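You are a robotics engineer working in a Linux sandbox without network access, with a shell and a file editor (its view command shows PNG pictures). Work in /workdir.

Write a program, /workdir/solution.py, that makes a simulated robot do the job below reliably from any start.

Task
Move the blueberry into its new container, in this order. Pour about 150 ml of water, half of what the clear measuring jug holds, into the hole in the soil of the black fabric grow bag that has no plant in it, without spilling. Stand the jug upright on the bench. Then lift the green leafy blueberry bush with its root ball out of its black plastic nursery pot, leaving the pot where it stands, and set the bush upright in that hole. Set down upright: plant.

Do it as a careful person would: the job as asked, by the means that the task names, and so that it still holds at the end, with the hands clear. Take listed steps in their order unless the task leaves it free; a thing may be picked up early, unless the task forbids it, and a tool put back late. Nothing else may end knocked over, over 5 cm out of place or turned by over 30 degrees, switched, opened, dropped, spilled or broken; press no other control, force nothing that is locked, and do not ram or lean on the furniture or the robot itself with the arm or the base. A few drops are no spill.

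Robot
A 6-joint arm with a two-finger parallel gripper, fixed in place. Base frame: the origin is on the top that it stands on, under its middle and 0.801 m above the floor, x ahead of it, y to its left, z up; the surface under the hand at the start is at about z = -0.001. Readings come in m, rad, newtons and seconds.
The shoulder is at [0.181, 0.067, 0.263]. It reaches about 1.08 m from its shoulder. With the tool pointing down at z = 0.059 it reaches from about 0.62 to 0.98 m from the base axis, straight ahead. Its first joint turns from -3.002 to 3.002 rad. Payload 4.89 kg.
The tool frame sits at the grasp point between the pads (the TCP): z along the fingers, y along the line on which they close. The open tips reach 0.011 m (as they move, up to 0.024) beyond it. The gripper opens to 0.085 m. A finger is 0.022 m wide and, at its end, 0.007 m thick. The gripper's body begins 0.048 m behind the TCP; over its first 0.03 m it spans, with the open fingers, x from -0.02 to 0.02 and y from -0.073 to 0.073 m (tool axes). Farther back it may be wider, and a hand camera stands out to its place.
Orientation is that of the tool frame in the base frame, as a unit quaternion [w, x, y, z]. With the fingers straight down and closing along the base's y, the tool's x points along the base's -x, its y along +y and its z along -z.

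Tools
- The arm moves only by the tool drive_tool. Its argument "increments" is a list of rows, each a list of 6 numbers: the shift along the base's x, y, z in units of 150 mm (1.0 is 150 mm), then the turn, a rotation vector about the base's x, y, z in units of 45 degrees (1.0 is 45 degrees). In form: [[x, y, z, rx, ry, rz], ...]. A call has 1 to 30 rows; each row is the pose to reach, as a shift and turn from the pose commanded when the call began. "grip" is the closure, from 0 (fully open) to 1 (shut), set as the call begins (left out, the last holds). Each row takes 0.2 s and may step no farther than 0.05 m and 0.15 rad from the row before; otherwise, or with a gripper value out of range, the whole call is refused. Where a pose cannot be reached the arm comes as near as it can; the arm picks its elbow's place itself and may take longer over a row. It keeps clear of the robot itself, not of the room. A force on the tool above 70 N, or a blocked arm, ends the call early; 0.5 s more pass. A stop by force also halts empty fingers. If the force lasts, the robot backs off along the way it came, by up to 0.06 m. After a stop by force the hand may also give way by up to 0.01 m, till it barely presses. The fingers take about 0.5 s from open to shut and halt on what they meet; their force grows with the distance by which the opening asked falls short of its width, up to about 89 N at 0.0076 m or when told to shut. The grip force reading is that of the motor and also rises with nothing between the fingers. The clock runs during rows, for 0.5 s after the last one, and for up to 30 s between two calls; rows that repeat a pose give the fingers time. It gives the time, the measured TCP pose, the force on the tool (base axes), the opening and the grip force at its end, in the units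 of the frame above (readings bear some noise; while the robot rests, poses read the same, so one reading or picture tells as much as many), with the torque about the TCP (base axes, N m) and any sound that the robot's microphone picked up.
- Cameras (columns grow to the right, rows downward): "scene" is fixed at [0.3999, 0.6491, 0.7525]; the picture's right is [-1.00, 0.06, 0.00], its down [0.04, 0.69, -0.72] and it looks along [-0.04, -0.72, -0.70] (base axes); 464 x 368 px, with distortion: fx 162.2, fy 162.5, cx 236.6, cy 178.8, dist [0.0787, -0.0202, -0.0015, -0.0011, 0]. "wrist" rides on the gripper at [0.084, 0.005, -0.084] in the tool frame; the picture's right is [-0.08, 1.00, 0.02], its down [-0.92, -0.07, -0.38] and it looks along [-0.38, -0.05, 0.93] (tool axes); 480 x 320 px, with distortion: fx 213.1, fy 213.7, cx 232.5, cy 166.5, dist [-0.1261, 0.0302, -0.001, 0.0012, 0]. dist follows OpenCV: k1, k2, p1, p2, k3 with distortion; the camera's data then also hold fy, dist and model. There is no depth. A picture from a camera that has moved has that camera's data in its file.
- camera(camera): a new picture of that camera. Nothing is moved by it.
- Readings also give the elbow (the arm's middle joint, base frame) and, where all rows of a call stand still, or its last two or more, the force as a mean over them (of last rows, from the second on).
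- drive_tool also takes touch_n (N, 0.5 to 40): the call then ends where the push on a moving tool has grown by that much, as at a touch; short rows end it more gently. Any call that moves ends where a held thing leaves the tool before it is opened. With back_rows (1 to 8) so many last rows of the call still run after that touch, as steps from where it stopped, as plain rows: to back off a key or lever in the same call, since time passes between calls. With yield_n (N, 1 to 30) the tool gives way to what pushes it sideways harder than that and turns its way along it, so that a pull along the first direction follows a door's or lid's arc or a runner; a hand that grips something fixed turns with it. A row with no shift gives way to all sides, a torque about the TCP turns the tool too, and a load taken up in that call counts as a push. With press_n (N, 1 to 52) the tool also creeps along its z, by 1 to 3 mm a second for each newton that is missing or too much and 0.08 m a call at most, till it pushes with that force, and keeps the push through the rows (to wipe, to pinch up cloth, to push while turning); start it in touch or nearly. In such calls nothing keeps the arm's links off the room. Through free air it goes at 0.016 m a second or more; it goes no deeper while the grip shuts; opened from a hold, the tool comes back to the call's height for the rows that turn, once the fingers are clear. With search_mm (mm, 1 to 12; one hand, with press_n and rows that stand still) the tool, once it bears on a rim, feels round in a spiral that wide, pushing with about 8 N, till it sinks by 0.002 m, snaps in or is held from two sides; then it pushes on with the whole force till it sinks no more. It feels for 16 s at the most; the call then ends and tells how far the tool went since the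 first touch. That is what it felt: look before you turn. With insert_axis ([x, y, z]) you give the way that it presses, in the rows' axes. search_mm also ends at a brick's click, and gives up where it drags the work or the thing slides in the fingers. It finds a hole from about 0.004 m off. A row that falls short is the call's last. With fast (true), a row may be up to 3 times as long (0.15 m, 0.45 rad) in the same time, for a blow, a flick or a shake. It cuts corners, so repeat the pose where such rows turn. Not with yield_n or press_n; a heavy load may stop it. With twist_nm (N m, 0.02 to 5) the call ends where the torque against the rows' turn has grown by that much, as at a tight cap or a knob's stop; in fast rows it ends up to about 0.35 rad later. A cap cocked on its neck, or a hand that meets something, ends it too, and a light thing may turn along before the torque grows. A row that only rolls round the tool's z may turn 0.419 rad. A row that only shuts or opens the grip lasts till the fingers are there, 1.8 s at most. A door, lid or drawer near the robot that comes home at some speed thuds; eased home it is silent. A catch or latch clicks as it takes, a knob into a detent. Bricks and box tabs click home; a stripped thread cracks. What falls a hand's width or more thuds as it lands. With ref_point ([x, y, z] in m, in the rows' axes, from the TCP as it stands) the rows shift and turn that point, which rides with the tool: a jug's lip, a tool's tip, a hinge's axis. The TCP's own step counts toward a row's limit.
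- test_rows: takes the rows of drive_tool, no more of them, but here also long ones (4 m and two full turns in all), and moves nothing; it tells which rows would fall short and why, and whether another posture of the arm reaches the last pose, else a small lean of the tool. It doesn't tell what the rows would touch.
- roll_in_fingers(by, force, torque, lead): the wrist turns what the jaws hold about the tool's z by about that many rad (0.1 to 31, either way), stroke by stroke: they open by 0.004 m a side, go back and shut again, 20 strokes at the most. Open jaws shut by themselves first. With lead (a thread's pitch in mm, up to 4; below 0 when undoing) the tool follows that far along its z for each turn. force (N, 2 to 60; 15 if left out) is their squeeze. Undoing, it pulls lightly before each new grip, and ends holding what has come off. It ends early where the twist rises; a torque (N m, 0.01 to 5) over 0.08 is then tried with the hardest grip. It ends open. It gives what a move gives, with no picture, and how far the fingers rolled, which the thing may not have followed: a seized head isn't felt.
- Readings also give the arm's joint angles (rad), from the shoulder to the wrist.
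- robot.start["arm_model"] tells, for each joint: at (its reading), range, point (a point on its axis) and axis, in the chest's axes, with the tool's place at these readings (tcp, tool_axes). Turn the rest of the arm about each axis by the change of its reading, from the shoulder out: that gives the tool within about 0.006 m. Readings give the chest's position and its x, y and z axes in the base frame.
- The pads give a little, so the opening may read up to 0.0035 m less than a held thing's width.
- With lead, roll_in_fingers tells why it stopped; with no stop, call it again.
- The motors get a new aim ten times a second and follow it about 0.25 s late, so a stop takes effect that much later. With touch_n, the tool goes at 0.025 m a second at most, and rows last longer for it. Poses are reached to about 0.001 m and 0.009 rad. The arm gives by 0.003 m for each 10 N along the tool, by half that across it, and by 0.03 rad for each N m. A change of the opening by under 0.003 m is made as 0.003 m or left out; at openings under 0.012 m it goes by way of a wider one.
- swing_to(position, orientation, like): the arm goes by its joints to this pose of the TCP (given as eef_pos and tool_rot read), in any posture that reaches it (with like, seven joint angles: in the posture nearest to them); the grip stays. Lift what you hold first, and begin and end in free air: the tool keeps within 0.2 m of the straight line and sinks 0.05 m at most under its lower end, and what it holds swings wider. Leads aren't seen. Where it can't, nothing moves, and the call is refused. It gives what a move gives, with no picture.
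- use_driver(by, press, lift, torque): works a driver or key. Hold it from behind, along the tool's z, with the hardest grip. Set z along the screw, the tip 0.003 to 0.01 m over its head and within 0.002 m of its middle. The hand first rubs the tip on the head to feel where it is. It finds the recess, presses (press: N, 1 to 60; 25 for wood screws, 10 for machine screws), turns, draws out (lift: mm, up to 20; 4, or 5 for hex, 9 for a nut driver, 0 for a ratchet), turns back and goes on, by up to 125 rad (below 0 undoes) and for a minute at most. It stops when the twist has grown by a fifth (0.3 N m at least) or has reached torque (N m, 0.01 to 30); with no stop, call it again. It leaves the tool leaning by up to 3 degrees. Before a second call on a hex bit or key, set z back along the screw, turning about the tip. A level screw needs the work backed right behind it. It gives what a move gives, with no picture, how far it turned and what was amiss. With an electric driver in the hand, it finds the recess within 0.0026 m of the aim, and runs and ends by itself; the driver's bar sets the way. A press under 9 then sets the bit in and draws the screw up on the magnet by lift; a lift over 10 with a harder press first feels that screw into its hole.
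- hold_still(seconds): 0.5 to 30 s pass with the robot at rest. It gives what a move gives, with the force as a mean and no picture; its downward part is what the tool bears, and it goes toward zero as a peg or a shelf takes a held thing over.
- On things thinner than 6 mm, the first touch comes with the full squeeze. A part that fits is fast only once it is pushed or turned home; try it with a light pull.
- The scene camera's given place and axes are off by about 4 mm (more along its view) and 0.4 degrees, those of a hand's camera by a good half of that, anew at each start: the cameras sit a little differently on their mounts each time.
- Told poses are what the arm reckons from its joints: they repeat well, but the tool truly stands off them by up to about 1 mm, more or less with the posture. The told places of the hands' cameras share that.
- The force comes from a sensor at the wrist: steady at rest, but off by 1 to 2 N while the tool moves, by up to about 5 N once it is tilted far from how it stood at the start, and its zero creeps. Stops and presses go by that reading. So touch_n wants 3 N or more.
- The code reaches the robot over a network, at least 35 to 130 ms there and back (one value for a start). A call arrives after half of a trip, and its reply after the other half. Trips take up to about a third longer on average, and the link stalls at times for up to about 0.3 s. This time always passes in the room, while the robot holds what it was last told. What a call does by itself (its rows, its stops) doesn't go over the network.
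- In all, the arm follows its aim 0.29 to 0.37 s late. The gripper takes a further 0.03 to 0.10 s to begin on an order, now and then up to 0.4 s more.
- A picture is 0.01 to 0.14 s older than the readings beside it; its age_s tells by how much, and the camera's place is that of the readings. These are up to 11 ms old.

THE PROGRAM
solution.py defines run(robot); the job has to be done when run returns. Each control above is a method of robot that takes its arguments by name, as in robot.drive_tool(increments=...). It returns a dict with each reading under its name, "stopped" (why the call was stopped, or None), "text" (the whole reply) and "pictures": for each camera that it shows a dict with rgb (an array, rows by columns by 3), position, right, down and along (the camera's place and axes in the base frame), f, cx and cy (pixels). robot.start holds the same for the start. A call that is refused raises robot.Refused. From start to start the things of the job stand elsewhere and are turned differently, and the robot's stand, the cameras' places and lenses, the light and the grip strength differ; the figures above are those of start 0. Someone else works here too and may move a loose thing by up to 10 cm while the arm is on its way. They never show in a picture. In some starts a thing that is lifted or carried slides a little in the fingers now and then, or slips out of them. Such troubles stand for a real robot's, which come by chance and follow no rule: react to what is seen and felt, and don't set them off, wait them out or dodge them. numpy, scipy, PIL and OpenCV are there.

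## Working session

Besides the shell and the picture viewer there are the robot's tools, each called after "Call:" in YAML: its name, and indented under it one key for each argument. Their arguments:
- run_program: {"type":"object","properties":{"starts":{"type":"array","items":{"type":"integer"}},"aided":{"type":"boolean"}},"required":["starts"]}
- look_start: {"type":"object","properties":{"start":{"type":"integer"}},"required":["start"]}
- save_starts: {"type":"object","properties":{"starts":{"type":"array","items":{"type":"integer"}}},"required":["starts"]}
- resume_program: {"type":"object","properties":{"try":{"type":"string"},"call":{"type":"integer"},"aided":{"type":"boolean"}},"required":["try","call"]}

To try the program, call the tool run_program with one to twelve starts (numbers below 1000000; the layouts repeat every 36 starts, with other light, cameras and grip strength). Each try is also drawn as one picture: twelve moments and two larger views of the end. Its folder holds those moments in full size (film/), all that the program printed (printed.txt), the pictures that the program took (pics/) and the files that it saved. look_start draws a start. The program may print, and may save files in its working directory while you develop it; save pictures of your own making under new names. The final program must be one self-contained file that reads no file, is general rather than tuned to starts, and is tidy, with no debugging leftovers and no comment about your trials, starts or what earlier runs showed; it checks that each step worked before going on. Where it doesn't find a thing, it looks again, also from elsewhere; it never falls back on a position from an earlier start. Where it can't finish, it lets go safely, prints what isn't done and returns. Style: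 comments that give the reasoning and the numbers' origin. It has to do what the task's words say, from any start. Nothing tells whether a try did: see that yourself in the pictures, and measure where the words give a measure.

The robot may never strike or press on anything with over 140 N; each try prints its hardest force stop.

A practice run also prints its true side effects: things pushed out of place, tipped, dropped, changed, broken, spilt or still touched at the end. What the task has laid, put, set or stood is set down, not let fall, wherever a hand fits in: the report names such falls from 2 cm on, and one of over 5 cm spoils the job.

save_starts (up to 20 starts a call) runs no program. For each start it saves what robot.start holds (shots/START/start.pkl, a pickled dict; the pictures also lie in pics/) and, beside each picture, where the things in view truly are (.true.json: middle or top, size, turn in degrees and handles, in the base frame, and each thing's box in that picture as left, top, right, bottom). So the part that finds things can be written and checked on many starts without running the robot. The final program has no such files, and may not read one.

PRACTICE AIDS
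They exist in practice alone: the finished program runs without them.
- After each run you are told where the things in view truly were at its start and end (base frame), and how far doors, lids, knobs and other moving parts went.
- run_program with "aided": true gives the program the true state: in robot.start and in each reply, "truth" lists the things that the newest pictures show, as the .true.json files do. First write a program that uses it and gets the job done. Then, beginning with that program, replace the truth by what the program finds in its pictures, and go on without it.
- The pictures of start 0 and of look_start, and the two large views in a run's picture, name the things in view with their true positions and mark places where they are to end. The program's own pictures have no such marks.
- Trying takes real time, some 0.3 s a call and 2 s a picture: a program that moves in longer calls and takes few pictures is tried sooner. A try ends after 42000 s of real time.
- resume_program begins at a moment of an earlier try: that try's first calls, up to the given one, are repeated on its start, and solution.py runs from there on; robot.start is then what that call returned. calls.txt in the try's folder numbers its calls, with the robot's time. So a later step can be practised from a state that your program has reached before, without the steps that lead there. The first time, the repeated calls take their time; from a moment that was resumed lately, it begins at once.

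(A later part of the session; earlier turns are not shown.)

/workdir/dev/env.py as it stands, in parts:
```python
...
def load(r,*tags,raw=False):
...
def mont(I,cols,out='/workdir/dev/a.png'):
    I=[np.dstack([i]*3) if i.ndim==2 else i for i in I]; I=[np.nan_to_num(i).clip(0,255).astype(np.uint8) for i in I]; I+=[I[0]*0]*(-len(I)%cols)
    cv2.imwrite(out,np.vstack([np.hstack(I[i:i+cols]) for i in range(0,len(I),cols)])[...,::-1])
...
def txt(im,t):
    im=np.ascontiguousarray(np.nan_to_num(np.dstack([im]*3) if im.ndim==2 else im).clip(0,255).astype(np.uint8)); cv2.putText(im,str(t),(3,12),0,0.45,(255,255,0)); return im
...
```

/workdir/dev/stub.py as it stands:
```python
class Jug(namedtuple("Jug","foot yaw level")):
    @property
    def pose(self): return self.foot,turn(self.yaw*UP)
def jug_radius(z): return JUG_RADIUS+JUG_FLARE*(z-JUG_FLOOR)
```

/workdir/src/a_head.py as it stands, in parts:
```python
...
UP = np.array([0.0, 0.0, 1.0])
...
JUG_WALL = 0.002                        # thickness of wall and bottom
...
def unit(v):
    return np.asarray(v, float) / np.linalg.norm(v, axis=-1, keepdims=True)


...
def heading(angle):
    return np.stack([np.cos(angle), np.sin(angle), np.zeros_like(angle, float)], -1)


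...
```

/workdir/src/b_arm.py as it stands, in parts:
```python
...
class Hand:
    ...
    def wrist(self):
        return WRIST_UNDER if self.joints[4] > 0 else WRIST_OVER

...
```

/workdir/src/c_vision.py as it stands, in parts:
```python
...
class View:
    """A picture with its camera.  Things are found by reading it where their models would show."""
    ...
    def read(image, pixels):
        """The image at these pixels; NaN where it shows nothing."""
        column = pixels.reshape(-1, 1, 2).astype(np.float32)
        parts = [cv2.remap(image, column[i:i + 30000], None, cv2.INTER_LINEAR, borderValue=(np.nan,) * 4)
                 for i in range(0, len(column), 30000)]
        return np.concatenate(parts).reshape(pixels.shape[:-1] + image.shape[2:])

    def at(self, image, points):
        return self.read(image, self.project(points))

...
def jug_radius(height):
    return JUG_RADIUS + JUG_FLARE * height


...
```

Call:
run_program:
  starts: [36003,36008,36017,36026,36033,36032,36025,36028,36002,36004,36027,36035]

```text
start 36003: the program ran to its end; ended at 354 s after 210 calls; force stops 0; side effects: none; picture: runs/032_start36003/film.png
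truly, at the start (base frame, m): measuring jug middle [0.968, -0.043, 0.068], turned -45.0 degrees; open grow bag middle [0.378, -0.239, 0.072], turned -178.0 degrees; potting bench top [0.149, -0.329, -0.005], turned -178.0 degrees; blueberry plant middle [0.712, -0.404, 0.255], turned -178.0 degrees; grow bag rim middle [0.377, -0.239, 0.188]
truly, at the end (base frame, m): measuring jug middle [0.967, -0.046, 0.068], turned -101.0 degrees; open grow bag middle [0.378, -0.238, 0.072], turned -178.0 degrees; potting bench top [0.149, -0.329, -0.005], turned -178.0 degrees; blueberry plant middle [0.351, -0.243, 0.295], turned 130.0 degrees; grow bag rim middle [0.377, -0.238, 0.188]
Poured 128 ml of 286 ml and stood the jug on the bench.
Set the bush upright in the hole.

start 36008: the program ran to its end; ended at 354 s after 206 calls; force stops 0; side effects: none; picture: runs/032_start36008/film.png
truly, at the start (base frame, m): measuring jug middle [0.988, -0.206, 0.064], turned -87.0 degrees; open grow bag middle [0.401, -0.254, 0.068], turned -178.0 degrees; potting bench top [0.173, -0.349, -0.009], turned -178.0 degrees; blueberry plant middle [0.737, -0.416, 0.251], turned -178.0 degrees; planting hole top [0.4, -0.254, 0.032], turned -178.0 degrees; grow bag rim middle [0.401, -0.254, 0.184]
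truly, at the end (base frame, m): measuring jug middle [0.846, -0.086, 0.064], turned -91.0 degrees; open grow bag middle [0.4, -0.254, 0.068], turned -178.0 degrees; potting bench top [0.173, -0.349, -0.009], turned -178.0 degrees; blueberry plant middle [0.371, -0.255, 0.291], turned 134.0 degrees; grow bag rim middle [0.399, -0.253, 0.184]
Poured 158 ml of 290 ml and stood the jug on the bench.
Set the bush upright in the hole.

start 36017: the program ran to its end; ended at 295 s after 176 calls; force stops 0; side effects: none; picture: runs/032_start36017/film.png
truly, at the start (base frame, m): measuring jug middle [0.794, 0.017, 0.068], turned -20.0 degrees; open grow bag middle [0.414, -0.192, 0.072], turned -174.0 degrees; blueberry plant middle [0.759, -0.334, 0.256], turned -174.0 degrees; planting hole top [0.413, -0.192, 0.036], turned -174.0 degrees; grow bag rim middle [0.414, -0.192, 0.189]
truly, at the end (base frame, m): measuring jug middle [0.791, 0.018, 0.068], turned -12.0 degrees; open grow bag middle [0.415, -0.196, 0.072], turned -172.0 degrees; blueberry plant middle [0.397, -0.192, 0.296], turned 130.0 degrees; grow bag rim middle [0.414, -0.195, 0.189]
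Poured 152 ml of 293 ml and stood the jug on the bench.
Set the bush upright in the hole.

start 36026: the program ran to its end; ended at 417 s after 250 calls; force stops 0; side effects: none; picture: runs/032_start36026/film.png
truly, at the start (base frame, m): measuring jug middle [0.717, 0.023, 0.064], turned 18.0 degrees; open grow bag middle [0.346, -0.287, 0.069], turned -180.0 degrees; potting bench top [0.115, -0.372, -0.008], turned -180.0 degrees; blueberry plant middle [0.677, -0.46, 0.252], turned -180.0 degrees; planting hole top [0.346, -0.286, 0.032], turned -180.0 degrees; grow bag rim middle [0.345, -0.287, 0.185]
truly, at the end (base frame, m): measuring jug middle [0.716, 0.023, 0.064], turned 20.0 degrees; open grow bag middle [0.346, -0.285, 0.069], turned -179.0 degrees; potting bench top [0.115, -0.372, -0.008], turned -180.0 degrees; blueberry plant middle [0.319, -0.29, 0.292], turned 123.0 degrees; grow bag rim middle [0.345, -0.285, 0.185]
Poured 157 ml of 299 ml and stood the jug on the bench.
Set the bush upright in the hole.

start 36033: the program ran to its end; ended at 306 s after 174 calls; force stops 0; side effects: none; picture: runs/032_start36033/film.png
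truly, at the start (base frame, m): measuring jug middle [0.96, -0.207, 0.069], turned -6.0 degrees; open grow bag middle [0.332, -0.267, 0.074], turned 175.0 degrees; potting bench top [0.094, -0.331, -0.003], turned 175.0 degrees; blueberry plant middle [0.646, -0.469, 0.257], turned 175.0 degrees; planting hole top [0.332, -0.266, 0.037], turned 175.0 degrees; grow bag rim middle [0.331, -0.267, 0.19]
truly, at the end (base frame, m): measuring jug middle [0.958, -0.208, 0.069], turned -8.0 degrees; open grow bag middle [0.331, -0.265, 0.074], turned 176.0 degrees; blueberry plant middle [0.309, -0.266, 0.297], turned 121.0 degrees; grow bag rim middle [0.33, -0.265, 0.189]
Poured 157 ml of 289 ml and stood the jug on the bench.
Set the bush upright in the hole.

start 36032: the program ran to its end; ended at 293 s after 173 calls; force stops 0; side effects: none; picture: runs/032_start36032/film.png
truly, at the start (base frame, m): measuring jug middle [0.943, -0.045, 0.068], turned -5.0 degrees; open grow bag middle [0.372, -0.224, 0.072], turned -175.0 degrees; potting bench top [0.149, -0.33, -0.005], turned -175.0 degrees; blueberry plant middle [0.716, -0.368, 0.255], turned -175.0 degrees; planting hole top [0.371, -0.224, 0.036], turned -175.0 degrees; bottle cap middle [0.22, -0.709, 0.316], turned 180.0 degrees; grow bag rim middle [0.371, -0.224, 0.188]; sack top middle [-0.083, -0.596, 0.327]; pouch top middle [0.037, -0.399, 0.122]; full water bottle middle [0.22, -0.709, 0.158], turned 180.0 degrees
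truly, at the end (base frame, m): measuring jug middle [0.942, -0.044, 0.068], turned 3.0 degrees; open grow bag middle [0.372, -0.224, 0.072], turned -175.0 degrees; blueberry plant middle [0.344, -0.235, 0.295], turned 135.0 degrees; grow bag rim middle [0.371, -0.224, 0.188]
Poured 148 ml of 299 ml and stood the jug on the bench.
Set the bush upright in the hole.

start 36025: the program ran to its end; ended at 300 s after 172 calls; force stops 0; side effects: none; picture: runs/032_start36025/film.png
truly, at the start (base frame, m): measuring jug middle [0.909, -0.116, 0.07], turned -117.0 degrees; open grow bag middle [0.404, -0.284, 0.074], turned 173.0 degrees; potting bench top [0.164, -0.342, -0.003], turned 173.0 degrees; blueberry plant middle [0.711, -0.496, 0.258], turned 173.0 degrees; planting hole top [0.404, -0.284, 0.038], turned 173.0 degrees; grow bag rim middle [0.403, -0.284, 0.19]; bottle cap middle [0.168, -0.747, 0.318], turned 148.0 degrees; bottle cap middle [0.02, -0.72, 0.318], turned 141.0 degrees; pouch top middle [0.041, -0.387, 0.124]; full water bottle middle [0.168, -0.747, 0.16], turned 148.0 degrees; measuring spoon middle [0.204, -0.397, 0.002], turned -121.0 degrees
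truly, at the end (base frame, m): measuring jug middle [0.908, -0.116, 0.07], turned -118.0 degrees; open grow bag middle [0.404, -0.284, 0.074], turned 174.0 degrees; blueberry plant middle [0.375, -0.285, 0.298], turned 128.0 degrees; grow bag rim middle [0.403, -0.283, 0.19]
Poured 155 ml of 297 ml and stood the jug on the bench.
Set the bush upright in the hole.

start 36028: the program ran to its end; ended at 304 s after 182 calls; force stops 0; side effects: none; picture: runs/032_start36028/film.png
truly, at the start (base frame, m): measuring jug middle [0.66, 0.095, 0.063], turned -178.0 degrees; open grow bag middle [0.426, -0.193, 0.068], turned -175.0 degrees; potting bench top [0.203, -0.297, -0.009], turned -175.0 degrees; blueberry plant middle [0.769, -0.341, 0.251], turned -175.0 degrees; planting hole top [0.426, -0.193, 0.031], turned -175.0 degrees; grow bag rim middle [0.425, -0.193, 0.184]; bottle cap middle [0.296, -0.627, 0.311], turned -173.0 degrees
truly, at the end (base frame, m): measuring jug middle [0.659, 0.095, 0.063], turned -179.0 degrees; open grow bag middle [0.425, -0.191, 0.068], turned -174.0 degrees; potting bench top [0.203, -0.297, -0.009], turned -175.0 degrees; blueberry plant middle [0.401, -0.195, 0.291], turned 139.0 degrees; grow bag rim middle [0.424, -0.191, 0.184]
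Poured 156 ml of 290 ml and stood the jug on the bench.
Set the bush upright in the hole.

start 36002: the program ran to its end; ended at 294 s after 174 calls; force stops 0; side effects: none; picture: runs/032_start36002/film.png
truly, at the start (base frame, m): measuring jug middle [0.706, 0.03, 0.067], turned 156.0 degrees; open grow bag middle [0.411, -0.312, 0.072], turned 178.0 degrees; potting bench top [0.176, -0.388, -0.005], turned 178.0 degrees; blueberry plant middle [0.733, -0.5, 0.255], turned 178.0 degrees
truly, at the end (base frame, m): measuring jug middle [0.706, 0.03, 0.067], turned 156.0 degrees; open grow bag middle [0.408, -0.315, 0.072], turned 176.0 degrees; blueberry plant middle [0.383, -0.312, 0.295], turned 129.0 degrees; grow bag rim middle [0.407, -0.314, 0.188]
Poured 152 ml of 297 ml and stood the jug on the bench.
Set the bush upright in the hole.

start 36004: the program ran to its end; ended at 333 s after 189 calls; force stops 0; side effects: none; picture: runs/032_start36004/film.png
truly, at the start (base frame, m): measuring jug middle [0.865, -0.063, 0.063], turned -96.0 degrees; open grow bag middle [0.397, -0.264, 0.067], turned -176.0 degrees; potting bench top [0.172, -0.366, -0.01], turned -176.0 degrees; blueberry plant middle [0.739, -0.414, 0.251], turned -176.0 degrees; planting hole top [0.397, -0.264, 0.031], turned -176.0 degrees; grow bag rim middle [0.397, -0.263, 0.184]
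truly, at the end (base frame, m): measuring jug middle [0.863, -0.062, 0.063], turned -104.0 degrees; open grow bag middle [0.395, -0.263, 0.067], turned -177.0 degrees; blueberry plant middle [0.372, -0.268, 0.291], turned 129.0 degrees; grow bag rim middle [0.394, -0.262, 0.183]
Poured 137 ml of 301 ml and stood the jug on the bench.
Set the bush upright in the hole.

start 36027: the program ran to its end; ended at 286 s after 171 calls; force stops 0; side effects: none; picture: runs/032_start36027/film.png
truly, at the start (base frame, m): measuring jug middle [0.768, 0.131, 0.065], turned -178.0 degrees; open grow bag middle [0.395, -0.233, 0.069], turned -175.0 degrees; blueberry plant middle [0.74, -0.377, 0.252], turned -175.0 degrees; planting hole top [0.395, -0.232, 0.033], turned -175.0 degrees; grow bag rim middle [0.395, -0.233, 0.185]
truly, at the end (base frame, m): measuring jug middle [0.768, 0.13, 0.065], turned 180.0 degrees; open grow bag middle [0.396, -0.234, 0.069], turned -175.0 degrees; potting bench top [0.172, -0.338, -0.008], turned -175.0 degrees; blueberry plant middle [0.371, -0.244, 0.292], turned 133.0 degrees; grow bag rim middle [0.395, -0.233, 0.185]
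Poured 149 ml of 318 ml and stood the jug on the bench.
Set the bush upright in the hole.

start 36035: the program ran to its end; ended at 317 s after 181 calls; force stops 0; side effects: none; picture: runs/032_start36035/film.png
truly, at the start (base frame, m): measuring jug middle [0.725, 0.013, 0.067], turned 23.0 degrees; open grow bag middle [0.372, -0.312, 0.072], turned -179.0 degrees; potting bench top [0.142, -0.401, -0.005], turned -179.0 degrees; blueberry plant middle [0.706, -0.479, 0.255], turned -179.0 degrees; planting hole top [0.372, -0.311, 0.035], turned -179.0 degrees; grow bag rim middle [0.371, -0.312, 0.188]
truly, at the end (base frame, m): measuring jug middle [0.724, 0.012, 0.067], turned 20.0 degrees; open grow bag middle [0.372, -0.311, 0.072], turned -179.0 degrees; blueberry plant middle [0.346, -0.316, 0.295], turned 126.0 degrees; grow bag rim middle [0.371, -0.311, 0.187]
Poured 157 ml of 286 ml and stood the jug on the bench.
Set the bush upright in the hole.
```

```bash
cd /workdir && ls runs/032_start36003 runs/032_start36003/film && ls runs/032_start36003/pics | wc -l && ls dev && python3 - <<'E'
from PIL import Image
import glob
ds=sorted(glob.glob('runs/032_start*'))
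ims=[]
for d in ds:
    f=sorted(glob.glob(d+'/film/*.png'))
    ims.append(Image.open(f[-1]).convert('RGB'))
print([i.size for i in ims])
w,h=480,360
sheet=Image.new('RGB',(w*4,h*3))
from PIL import ImageDraw
for k,(d,i) in enumerate(zip(ds,ims)):
    j=i.resize((w,h)); ImageDraw.Draw(j).text((5,5),d[-5:],fill=(255,0,0))
    sheet.paste(j,(w*(k%4),h*(k//4)))
sheet.save('dev/ends032.png')
E
```

```text
runs/032_start36003:
calls.txt
film
film.png
pics
printed.txt
solution.py

runs/032_start36003/film:
00_0s.png
01_24s.png
02_44s.png
03_68s.png
04_94s.png
05_122s.png
06_143s.png
07_185s.png
08_227s.png
09_276s.png
10_309s.png
11_354s.png
96
a.png
aided.py
b.png
base.py
env.py
ex1.py
ex10.py
ex11.py
ex12.py
ex13.py
ex14.py
ex15.py
ex2.py
ex3.py
ex4.py
ex5.py
ex6.py
ex7.py
ex8.py
ex9.py
fake.py
grips.py
inject.py
jugfit.pkl
kin.py
lg.sh
lst.py
lst2.py
m_scene0.png
m_scene1.png
m_scene2.png
m_wrist0.png
m_wrist1.png
m_wrist2.png
mk.sh
mont.py
pio.py
plan.py
show.py
solution_v1.py
spy.py
stub.py
t1.py
t10.py
t11.py
t12.py
t13.py
t14.py
t15.py
t16.py
t17.py
t18.py
t19.py
t2.py
t20.py
t21.py
t22.py
t23.py
t24.py
t25.py
t26.py
t27.py
t28.py
t29.py
t3.py
t30.py
t31.py
t32.py
t33.py
t34.py
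t35.py
t36.py
t4.py
t5.py
t6.py
t7.py
t8.py
t9.py
tile.py
[(640, 400), (640, 400), (640, 400), (640, 400), (640, 400), (640, 400), (640, 400), (640, 400), (640, 400), (640, 400), (640, 400), (640, 400)]
```

View /workdir/runs/032_start36003/film.png

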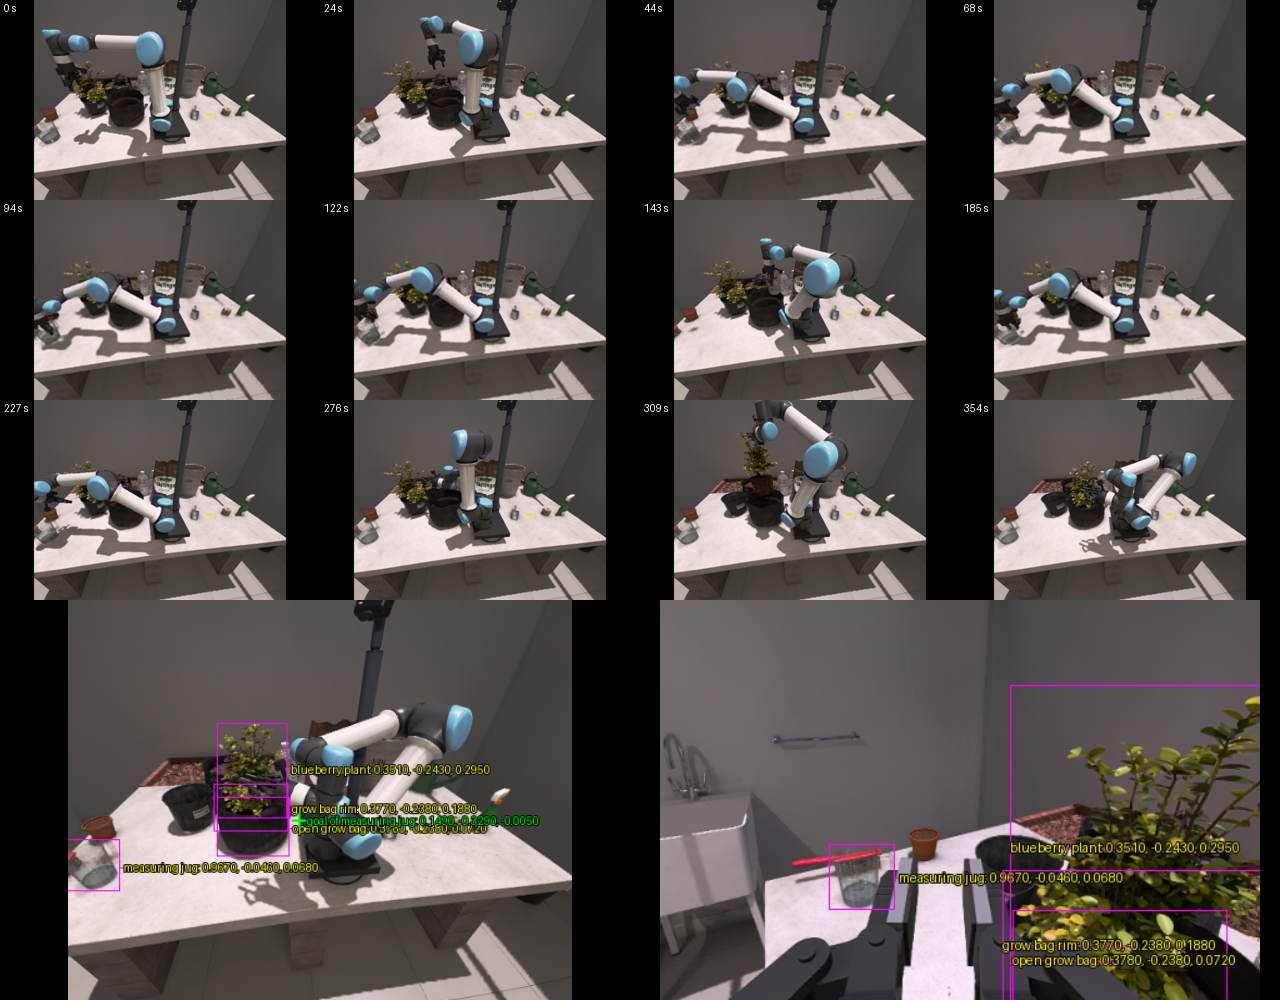

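View /workdir/dev/ends032.png

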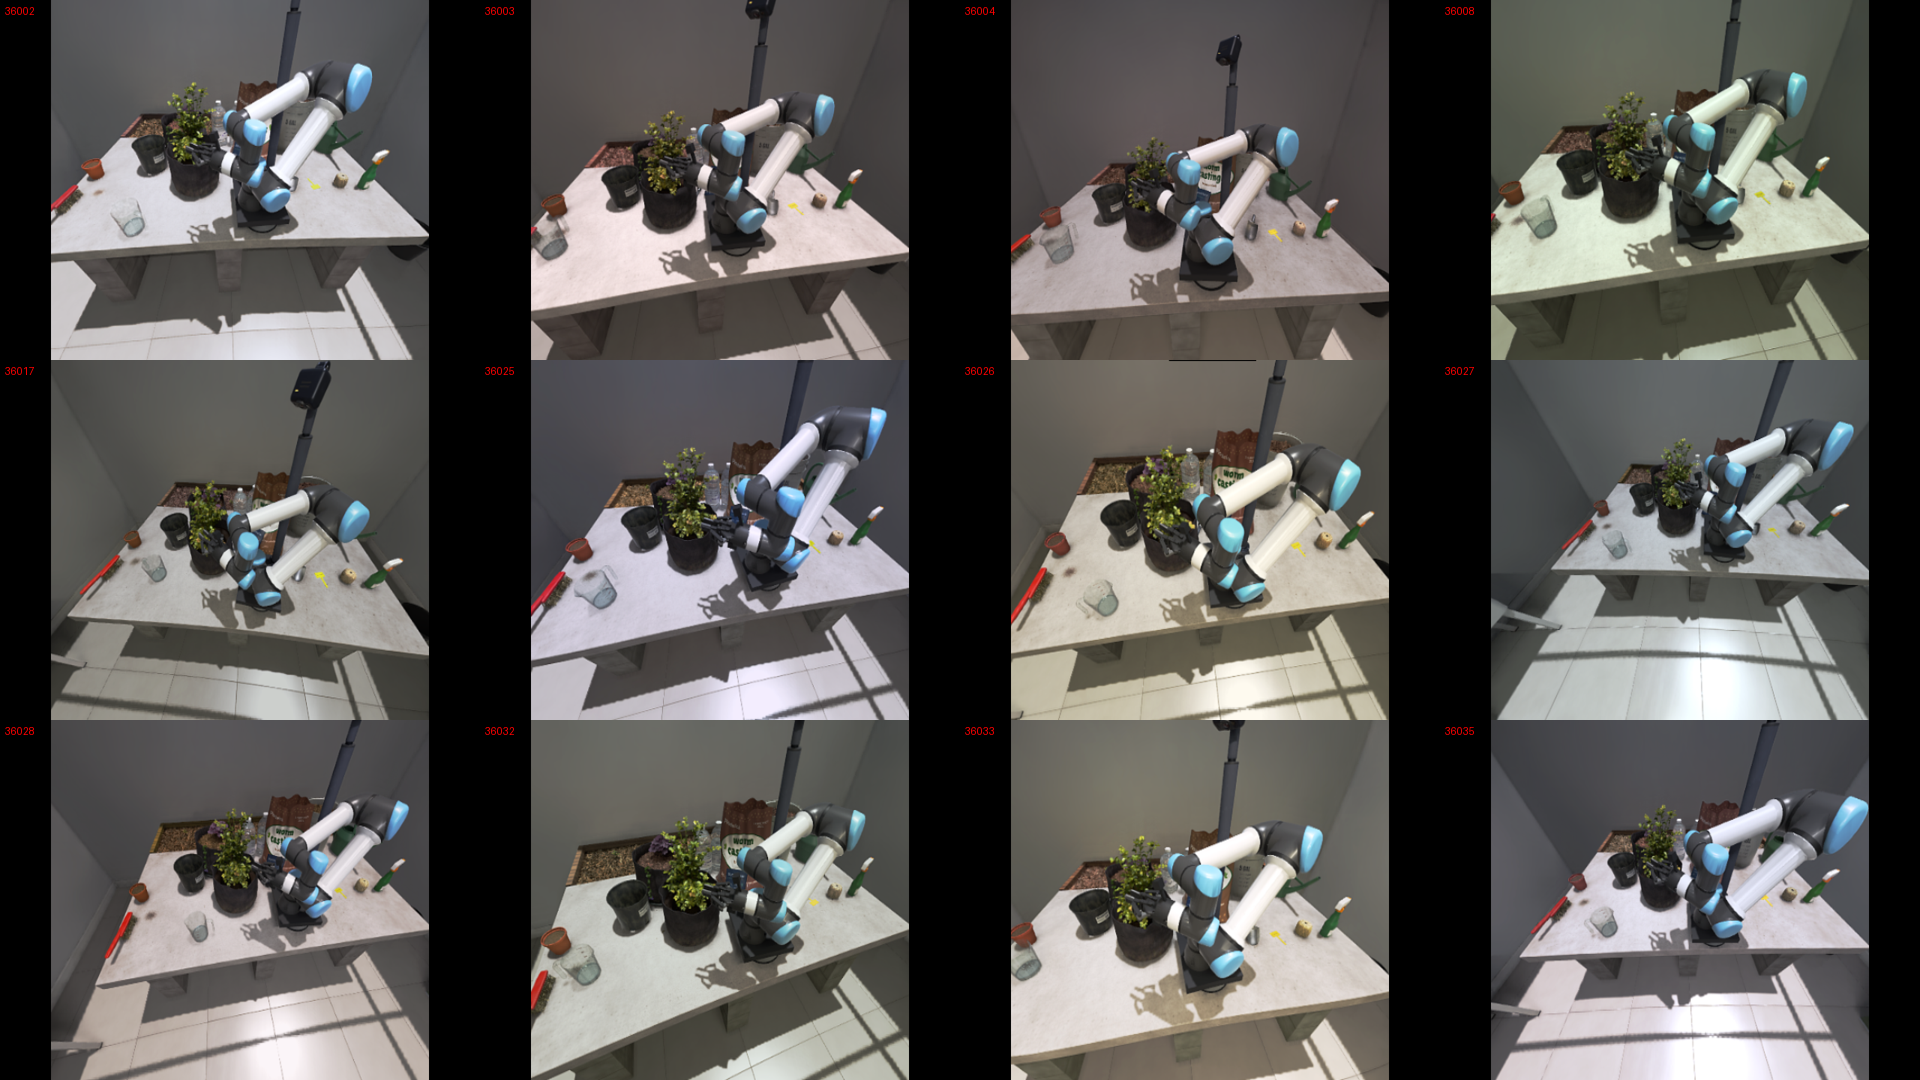

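```bash
cd /workdir && ls runs/032_start36003/pics | tr '\n' ' '; echo; cut -c1-150 runs/032_start36026/calls.txt | sed -n 1,12p; cat dev/env.py | head -80; ls -t dev | head
```

```text
000_scene.json 000_scene.png 000_wrist.json 000_wrist.png 006_wrist.json 006_wrist.png 009_wrist.json 009_wrist.png 013_wrist.json 013_wrist.png 018_wrist.json 018_wrist.png 019_scene.json 019_scene.png 022_wrist.json 022_wrist.png 026_wrist.json 026_wrist.png 030_wrist.json 030_wrist.png 031_scene.json 031_scene.png 037_wrist.json 037_wrist.png 041_wrist.json 041_wrist.png 044_wrist.json 044_wrist.png 048_wrist.json 048_wrist.png 049_scene.json 049_scene.png 054_wrist.json 054_wrist.png 079_wrist.json 079_wrist.png 083_wrist.json 083_wrist.png 086_wrist.json 086_wrist.png 090_wrist.json 090_wrist.png 095_wrist.json 095_wrist.png 105_scene.json 105_scene.png 133_wrist.json 133_wrist.png 136_wrist.json 136_wrist.png 139_wrist.json 139_wrist.png 143_wrist.json 143_wrist.png 147_wrist.json 147_wrist.png 148_scene.json 148_scene.png 151_wrist.json 151_wrist.png 154_wrist.json 154_wrist.png 157_wrist.json 157_wrist.png 158_scene.json 158_scene.png 167_wrist.json 167_wrist.png 170_wrist.json 170_wrist.png 174_wrist.json 174_wrist.png 177_wrist.json 177_wrist.png 180_wrist.json 180_wrist.png 183_wrist.json 183_wrist.png 186_wrist.json 186_wrist.png 189_wrist.json 189_wrist.png 193_wrist.json 193_wrist.png 198_scene.json 198_scene.png 200_scene.json 200_scene.png 202_scene.json 202_scene.png 213_scene.json 213_scene.png 239_wrist.json 239_wrist.png 241_scene.json 241_scene.png 
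1 1.5 s drive_tool
2 2.6 s drive_tool
3 4.7 s drive_tool
4 5.7 s hold_still
5 5.8 s camera
6 7.9 s drive_tool
7 9.0 s hold_still
8 9.1 s camera
9 11.2 s drive_tool
10 12.3 s hold_still
11 12.4 s camera
12 20.8 s drive_tool
import pickle,json,sys,numpy as np,os,time
from scipy.spatial.transform import Rotation
np.set_printoptions(precision=3,suppress=True,linewidth=200)
for f in ('a_head','b_arm'): exec(open(f'/workdir/src/{f}.py').read())
exec(open('/workdir/src/c_vision.py' if os.path.exists('/workdir/src/c_vision.py') else '/workdir/dev/stub.py').read())
for f in ('c_look','d_jug','e_bush'): exec(open(f'/workdir/src/{f}.py').read())
def tjug(T,level=0.047):
    j=T['measuring jug']; a=np.radians(j['yaw']); return Jug(np.array([*j['centre'][:2],j['foot_top_z'][0]])-0.0146*heading(a),a,level)
def tpot(T):
    pl=T['blueberry plant']; B=turn(UP*np.radians(pl['yaw']+178)); return np.array(pl['centre'])+B@[0.011,0.018,-0.261],B
def setup(s):
    d=pickle.load(open(f'/workdir/shots/{s}/start.pkl','rb')); T={}
    for c in ('scene','wrist'):
        for t in json.load(open(f'/workdir/shots/{s}/pics/000_{c}.true.json'))['things']: T[t['name']]=t
    class R: start=d
    room=Room(); hand=Hand(R,room); jug=tjug(T); room.bench=jug.foot[2]; pot=tpot(T)[0]; hole=np.array(T['open grow bag']['centre'])
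    room.things={'bag':(hole,BAG_RADIUS,BAG_HEIGHT),'bush':(pot,BUSH_RADIUS,BUSH_HEIGHT),'jug':(jug.foot,JUG_REACH,JUG_HEIGHT)}
    n=np.cross(UP,unit(flat(pot-hole))); room.back=(hole-0.16*n,n)
    return hand,T
def why(hand,pose,w,ign=()):
    q=hand.arm.solve(pose,w)
    if q is None: return '   X  '
    up,rest=hand.arm.balls(q); be=np.linalg.norm(up[:,None,:3]-rest[None,10:,:3],axis=2)
    c={'e':hand.arm.ease(q),'s':(be-rest[10:,3]).min()-0.06,'k':hand.room.gap(rest,list(hand.room.things))}
    for n in hand.room.things:
        if n not in ign: c[{'bag':'g','bush':'B','jug':'j','pot':'p'}[n]]=hand.room.gap(rest,[k for k in hand.room.things if k!=n])+1e-6
    k=min(c,key=c.get); return '%s%4d '%(k,c[k]*1000)
import glob,warnings
warnings.filterwarnings('ignore')
def runs(*pats): return sorted(r for p in pats or ('017','019','021','022','023') for r in glob.glob(f'/workdir/runs/{p}*') if os.path.exists(r+'/data.pkl'))
def load(r,*tags,raw=False):
    o=[]; D=pickle.load(open(r+'/data.pkl','rb'))
    if not raw:
        if not os.path.exists(r+'/err.npy'): np.save(r+'/err.npy',camera_error([v for v in load(r,'start','survey','jug',raw=True) if v.pose][:7]))
        e=np.load(r+'/err.npy')
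    for d in D:
        if d['tag'] in tags:
            v=View(d['pic'],d['pose'],None if raw or d['pose'] is None else d['opening']); v.rgb=d['pic']['rgb']; v.T=d['truth']; v.tag=d['tag']; o.append(v)
            if not raw and v.pose: v.position+=v.pose[1]@e
    return o
def mont(I,cols,out='/workdir/dev/a.png'):
    I=[np.dstack([i]*3) if i.ndim==2 else i for i in I]; I=[np.nan_to_num(i).clip(0,255).astype(np.uint8) for i in I]; I+=[I[0]*0]*(-len(I)%cols)
    cv2.imwrite(out,np.vstack([np.hstack(I[i:i+cols]) for i in range(0,len(I),cols)])[...,::-1])
def facing(v,c,half,n):
    # points of a plane through c square to the line of sight, upright
    d=unit(c-v.position); r=unit(np.cross(d,UP)); u=np.cross(r,d); a=np.linspace(-half,half,n)
    P=c+a[None,:,None]*r-a[:,None,None]*u
    def to(Q):
        Q=Q-v.position; Q=Q*(((c-v.position)@d)/(Q@d))[...,None]+v.position-c; return np.stack([Q@r+half,half-Q@u],-1)/(2*half)*(n-1)
    return P,to
def txt(im,t):
    im=np.ascontiguousarray(np.nan_to_num(np.dstack([im]*3) if im.ndim==2 else im).clip(0,255).astype(np.uint8)); cv2.putText(im,str(t),(3,12),0,0.45,(255,255,0)); return im
def tp(T): p=T['black nursery pot']; return np.array([*p['centre'][:2],p['foot_top_z'][0]])
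def jugsets(*pats):
    for r in runs(*pats):
        V=[v for v in load(r,'jug','jug2') if v.pose and 'measuring jug' in v.T]; G=[]
        for v in V:
            t=tjug(v.T)
            if G and len(G[-1])<8 and G[-1][-1].tag==v.tag and apart(tjug(G[-1][-1].T).foot,t.foot)<0.003: G[-1].append(v)
            else: G.append([v])
        for W in G:
            if len(W)>=3: yield r[-11:]+' '+W[0].tag,W,tjug(W[0].T)
ends032.png
solution_v1.py
a.png
t36.py
inject.py
t35.py
t34.py
spy.py
t33.py
t32.py
```

```bash
cd /workdir && cat dev/t36.py; cat runs/032_start36003/pics/044_wrist.json; for s in 36026 36004 36035; do echo $s; ls runs/032_start$s/pics/*.png | xargs -n1 basename | tr '\n' ' ' | sed 's/_wrist.png/w/g; s/_scene.png/S/g'; echo; done
```

```text
exec(open('/workdir/dev/env.py').read())
J={3030:((.92,.146,.066,-73),(.92,.146,.066,-73)),4043:((.964,.088,.064,-85),(.964,.089,.064,-84)),6069:((.874,-.072,.072,-93),(.872,-.071,.072,-100)),8095:((.614,.045,.072,-124),(.616,.044,.072,-119))}
I=[]
for s,two in J.items():
    V=[]
    for f in sorted(glob.glob(f'runs/027_start{s}/pics/*wrist.json')):
        p=json.load(open(f)); p['rgb']=cv2.imread(f[:-4]+'png')[...,::-1].copy(); v=View(p); v.rgb=p['rgb']; v.n=int(f.split('/')[-1][:3]); V.append(v)
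    for k,(x,y,z,a) in enumerate(two):
        a=np.radians(a); foot=np.array([x,y,z-0.0725])-0.0146*heading(a)
        W=[v for v in V if (v.n>60)==k and v.axes[:,2]@unit(foot+0.09*UP-v.position)>0.97 and np.linalg.norm(foot-v.position)<0.4]
        v=max(W,key=lambda v:unit(v.position-foot)@heading(a-1.65))
        A=np.radians(np.linspace(-125,-65,220)); Z=np.linspace(0.128,-0.006,520)
        P=foot+(jug_radius(Z)+JUG_WALL)[:,None,None]*heading(A+a)+Z[:,None,None]*UP
        I.append(txt((v.at(v.rgb.astype(np.float32),P)-40)*1.5,f"{s} {('before','after')[k]}"))
mont(I,8)
{"position": [0.731, 0.0604, 0.2005], "right": [0.3216, 0.9467, -0.0157], "down": [0.285, -0.081, 0.9551], "along": [0.903, -0.3117, -0.2959], "f": 230.2, "cx": 235.9, "cy": 161.4, "fy": 230.3, "dist": [-0.1329, 0.0418, -0.0001, -0.001, 0], "model": "radial", "age_s": 0.08}36026
000S 000w 006w 009w 013w 018w 019S 022w 026w 030w 031S 038w 041w 045w 048w 052w 064S 097w 101w 104w 108w 112w 113S 116w 119w 123w 124S 134w 137w 140w 143w 147w 150w 153w 156w 159w 165S 167S 169S 189w 190S 193w 196w 199w 200S 209w 212w 215w 218w 221w 225w 228w 231w 234w 239S 241S 243S 257S 280w 282S 
36004
000S 000w 006w 009w 013w 017w 020w 024w 027w 031w 037w 038S 041w 045w 049w 050S 058w 061w 065w 069w 074w 084S 113w 116w 120w 123w 128w 129S 132w 135w 139w 140S 149w 153w 156w 159w 162w 165w 169w 172w 175w 181S 183S 185S 195S 219w 221S 
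36035
000S 000w 006w 009w 013w 018w 019S 022w 026w 030w 031S 038w 041w 045w 049w 053w 063S 096w 099w 102w 106w 110w 111S 114w 117w 121w 122S 132w 135w 138w 141w 145w 148w 151w 154w 158w 163S 165S 167S 185S 209w 211S 
```

View /workdir/runs/032_start36026/film.png

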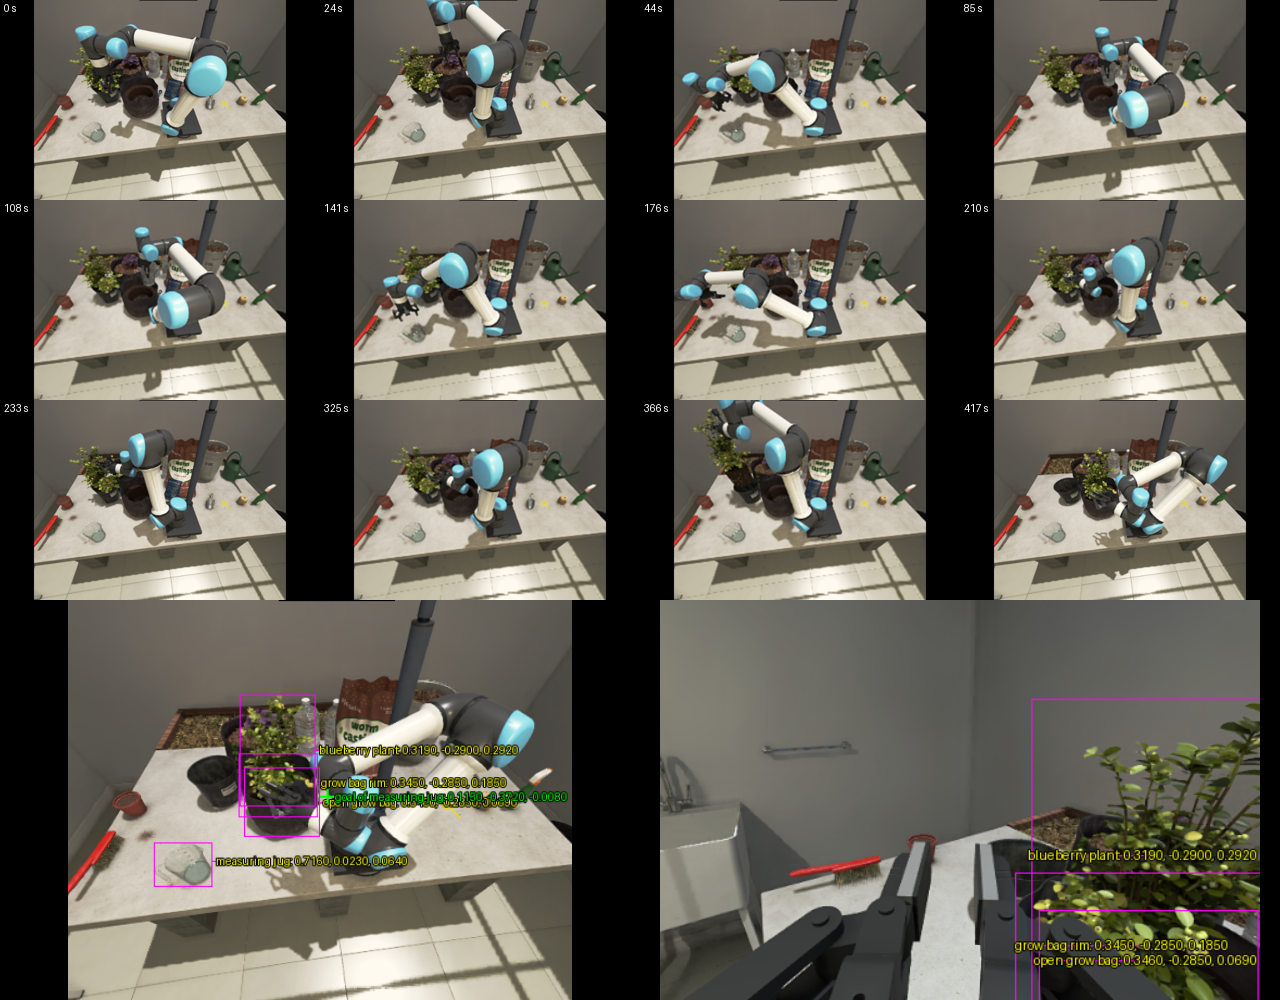

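```bash
cd /workdir && sed -n 140,172p runs/032_start36026/calls.txt | tr '\n' ';'; cat > dev/t37.py <<'E'
exec(open('/workdir/dev/env.py').read())
J={36003:((.967,-.046,.068,-101,75,96),(.967,-.046,.068,-101,130,145)),36004:((.865,-.063,.063,-96,50,75),(.863,-.062,.063,-104,110,125)),36008:((.846,-.086,.064,-91,70,98),(.846,-.086,.064,-91,120,145)),36025:((.909,-.116,.07,-117,30,55),(.908,-.116,.07,-118,85,110))}
I=[]
for s,two in J.items():
    V=[]
    for f in sorted(glob.glob(f'runs/032_start{s}/pics/*wrist.json')):
        p=json.load(open(f)); p['rgb']=cv2.imread(f[:-4]+'png')[...,::-1].copy(); v=View(p); v.rgb=p['rgb']; v.n=int(f.split('/')[-1][:3]); V.append(v)
    for k,(x,y,z,a,lo,hi) in enumerate(two):
        a=np.radians(a); foot=np.array([x,y,z-0.0725])-0.0146*heading(a)
        W=[v for v in V if lo<v.n<hi and v.axes[:,2]@unit(foot+0.09*UP-v.position)>0.97 and np.linalg.norm(foot-v.position)<0.4]
        v=max(W,key=lambda v:unit(v.position-foot)@heading(a-1.65))
        A=np.radians(np.linspace(-125,-65,220)); Z=np.linspace(0.128,-0.006,520)
        P=foot+(jug_radius(Z)+JUG_WALL)[:,None,None]*heading(A+a)+Z[:,None,None]*UP
        I.append(txt((v.at(v.rgb.astype(np.float32),P)-40)*1.5,f"{s} {('before','after')[k]} {v.n}"))
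mont(I,8,'/workdir/dev/scale032.png')
E
python3 dev/t37.py
```

```text
140 229.8 s drive_tool;141 229.9 s camera;142 233.0 s drive_tool;143 233.1 s camera;144 234.6 s drive_tool;145 235.9 s drive_tool;146 241.7 s drive_tool;147 243.0 s drive_tool;148 244.5 s drive_tool;149 248.8 s drive_tool;150 250.3 s drive_tool;151 253.0 s drive_tool;152 256.4 s drive_tool;153 257.5 s drive_tool;154 258.4 s drive_tool;155 267.1 s drive_tool;156 268.6 s drive_tool;157 272.2 s drive_tool;158 273.7 s swing_to;159 278.1 s drive_tool;160 279.2 s hold_still;161 279.3 s camera;162 279.4 s camera;163 282.1 s drive_tool;164 283.2 s hold_still;165 283.3 s camera;166 285.2 s drive_tool;167 286.3 s hold_still;168 286.4 s camera;169 289.5 s drive_tool;170 290.6 s hold_still;171 290.6 s camera;172 290.7 s camera;
```

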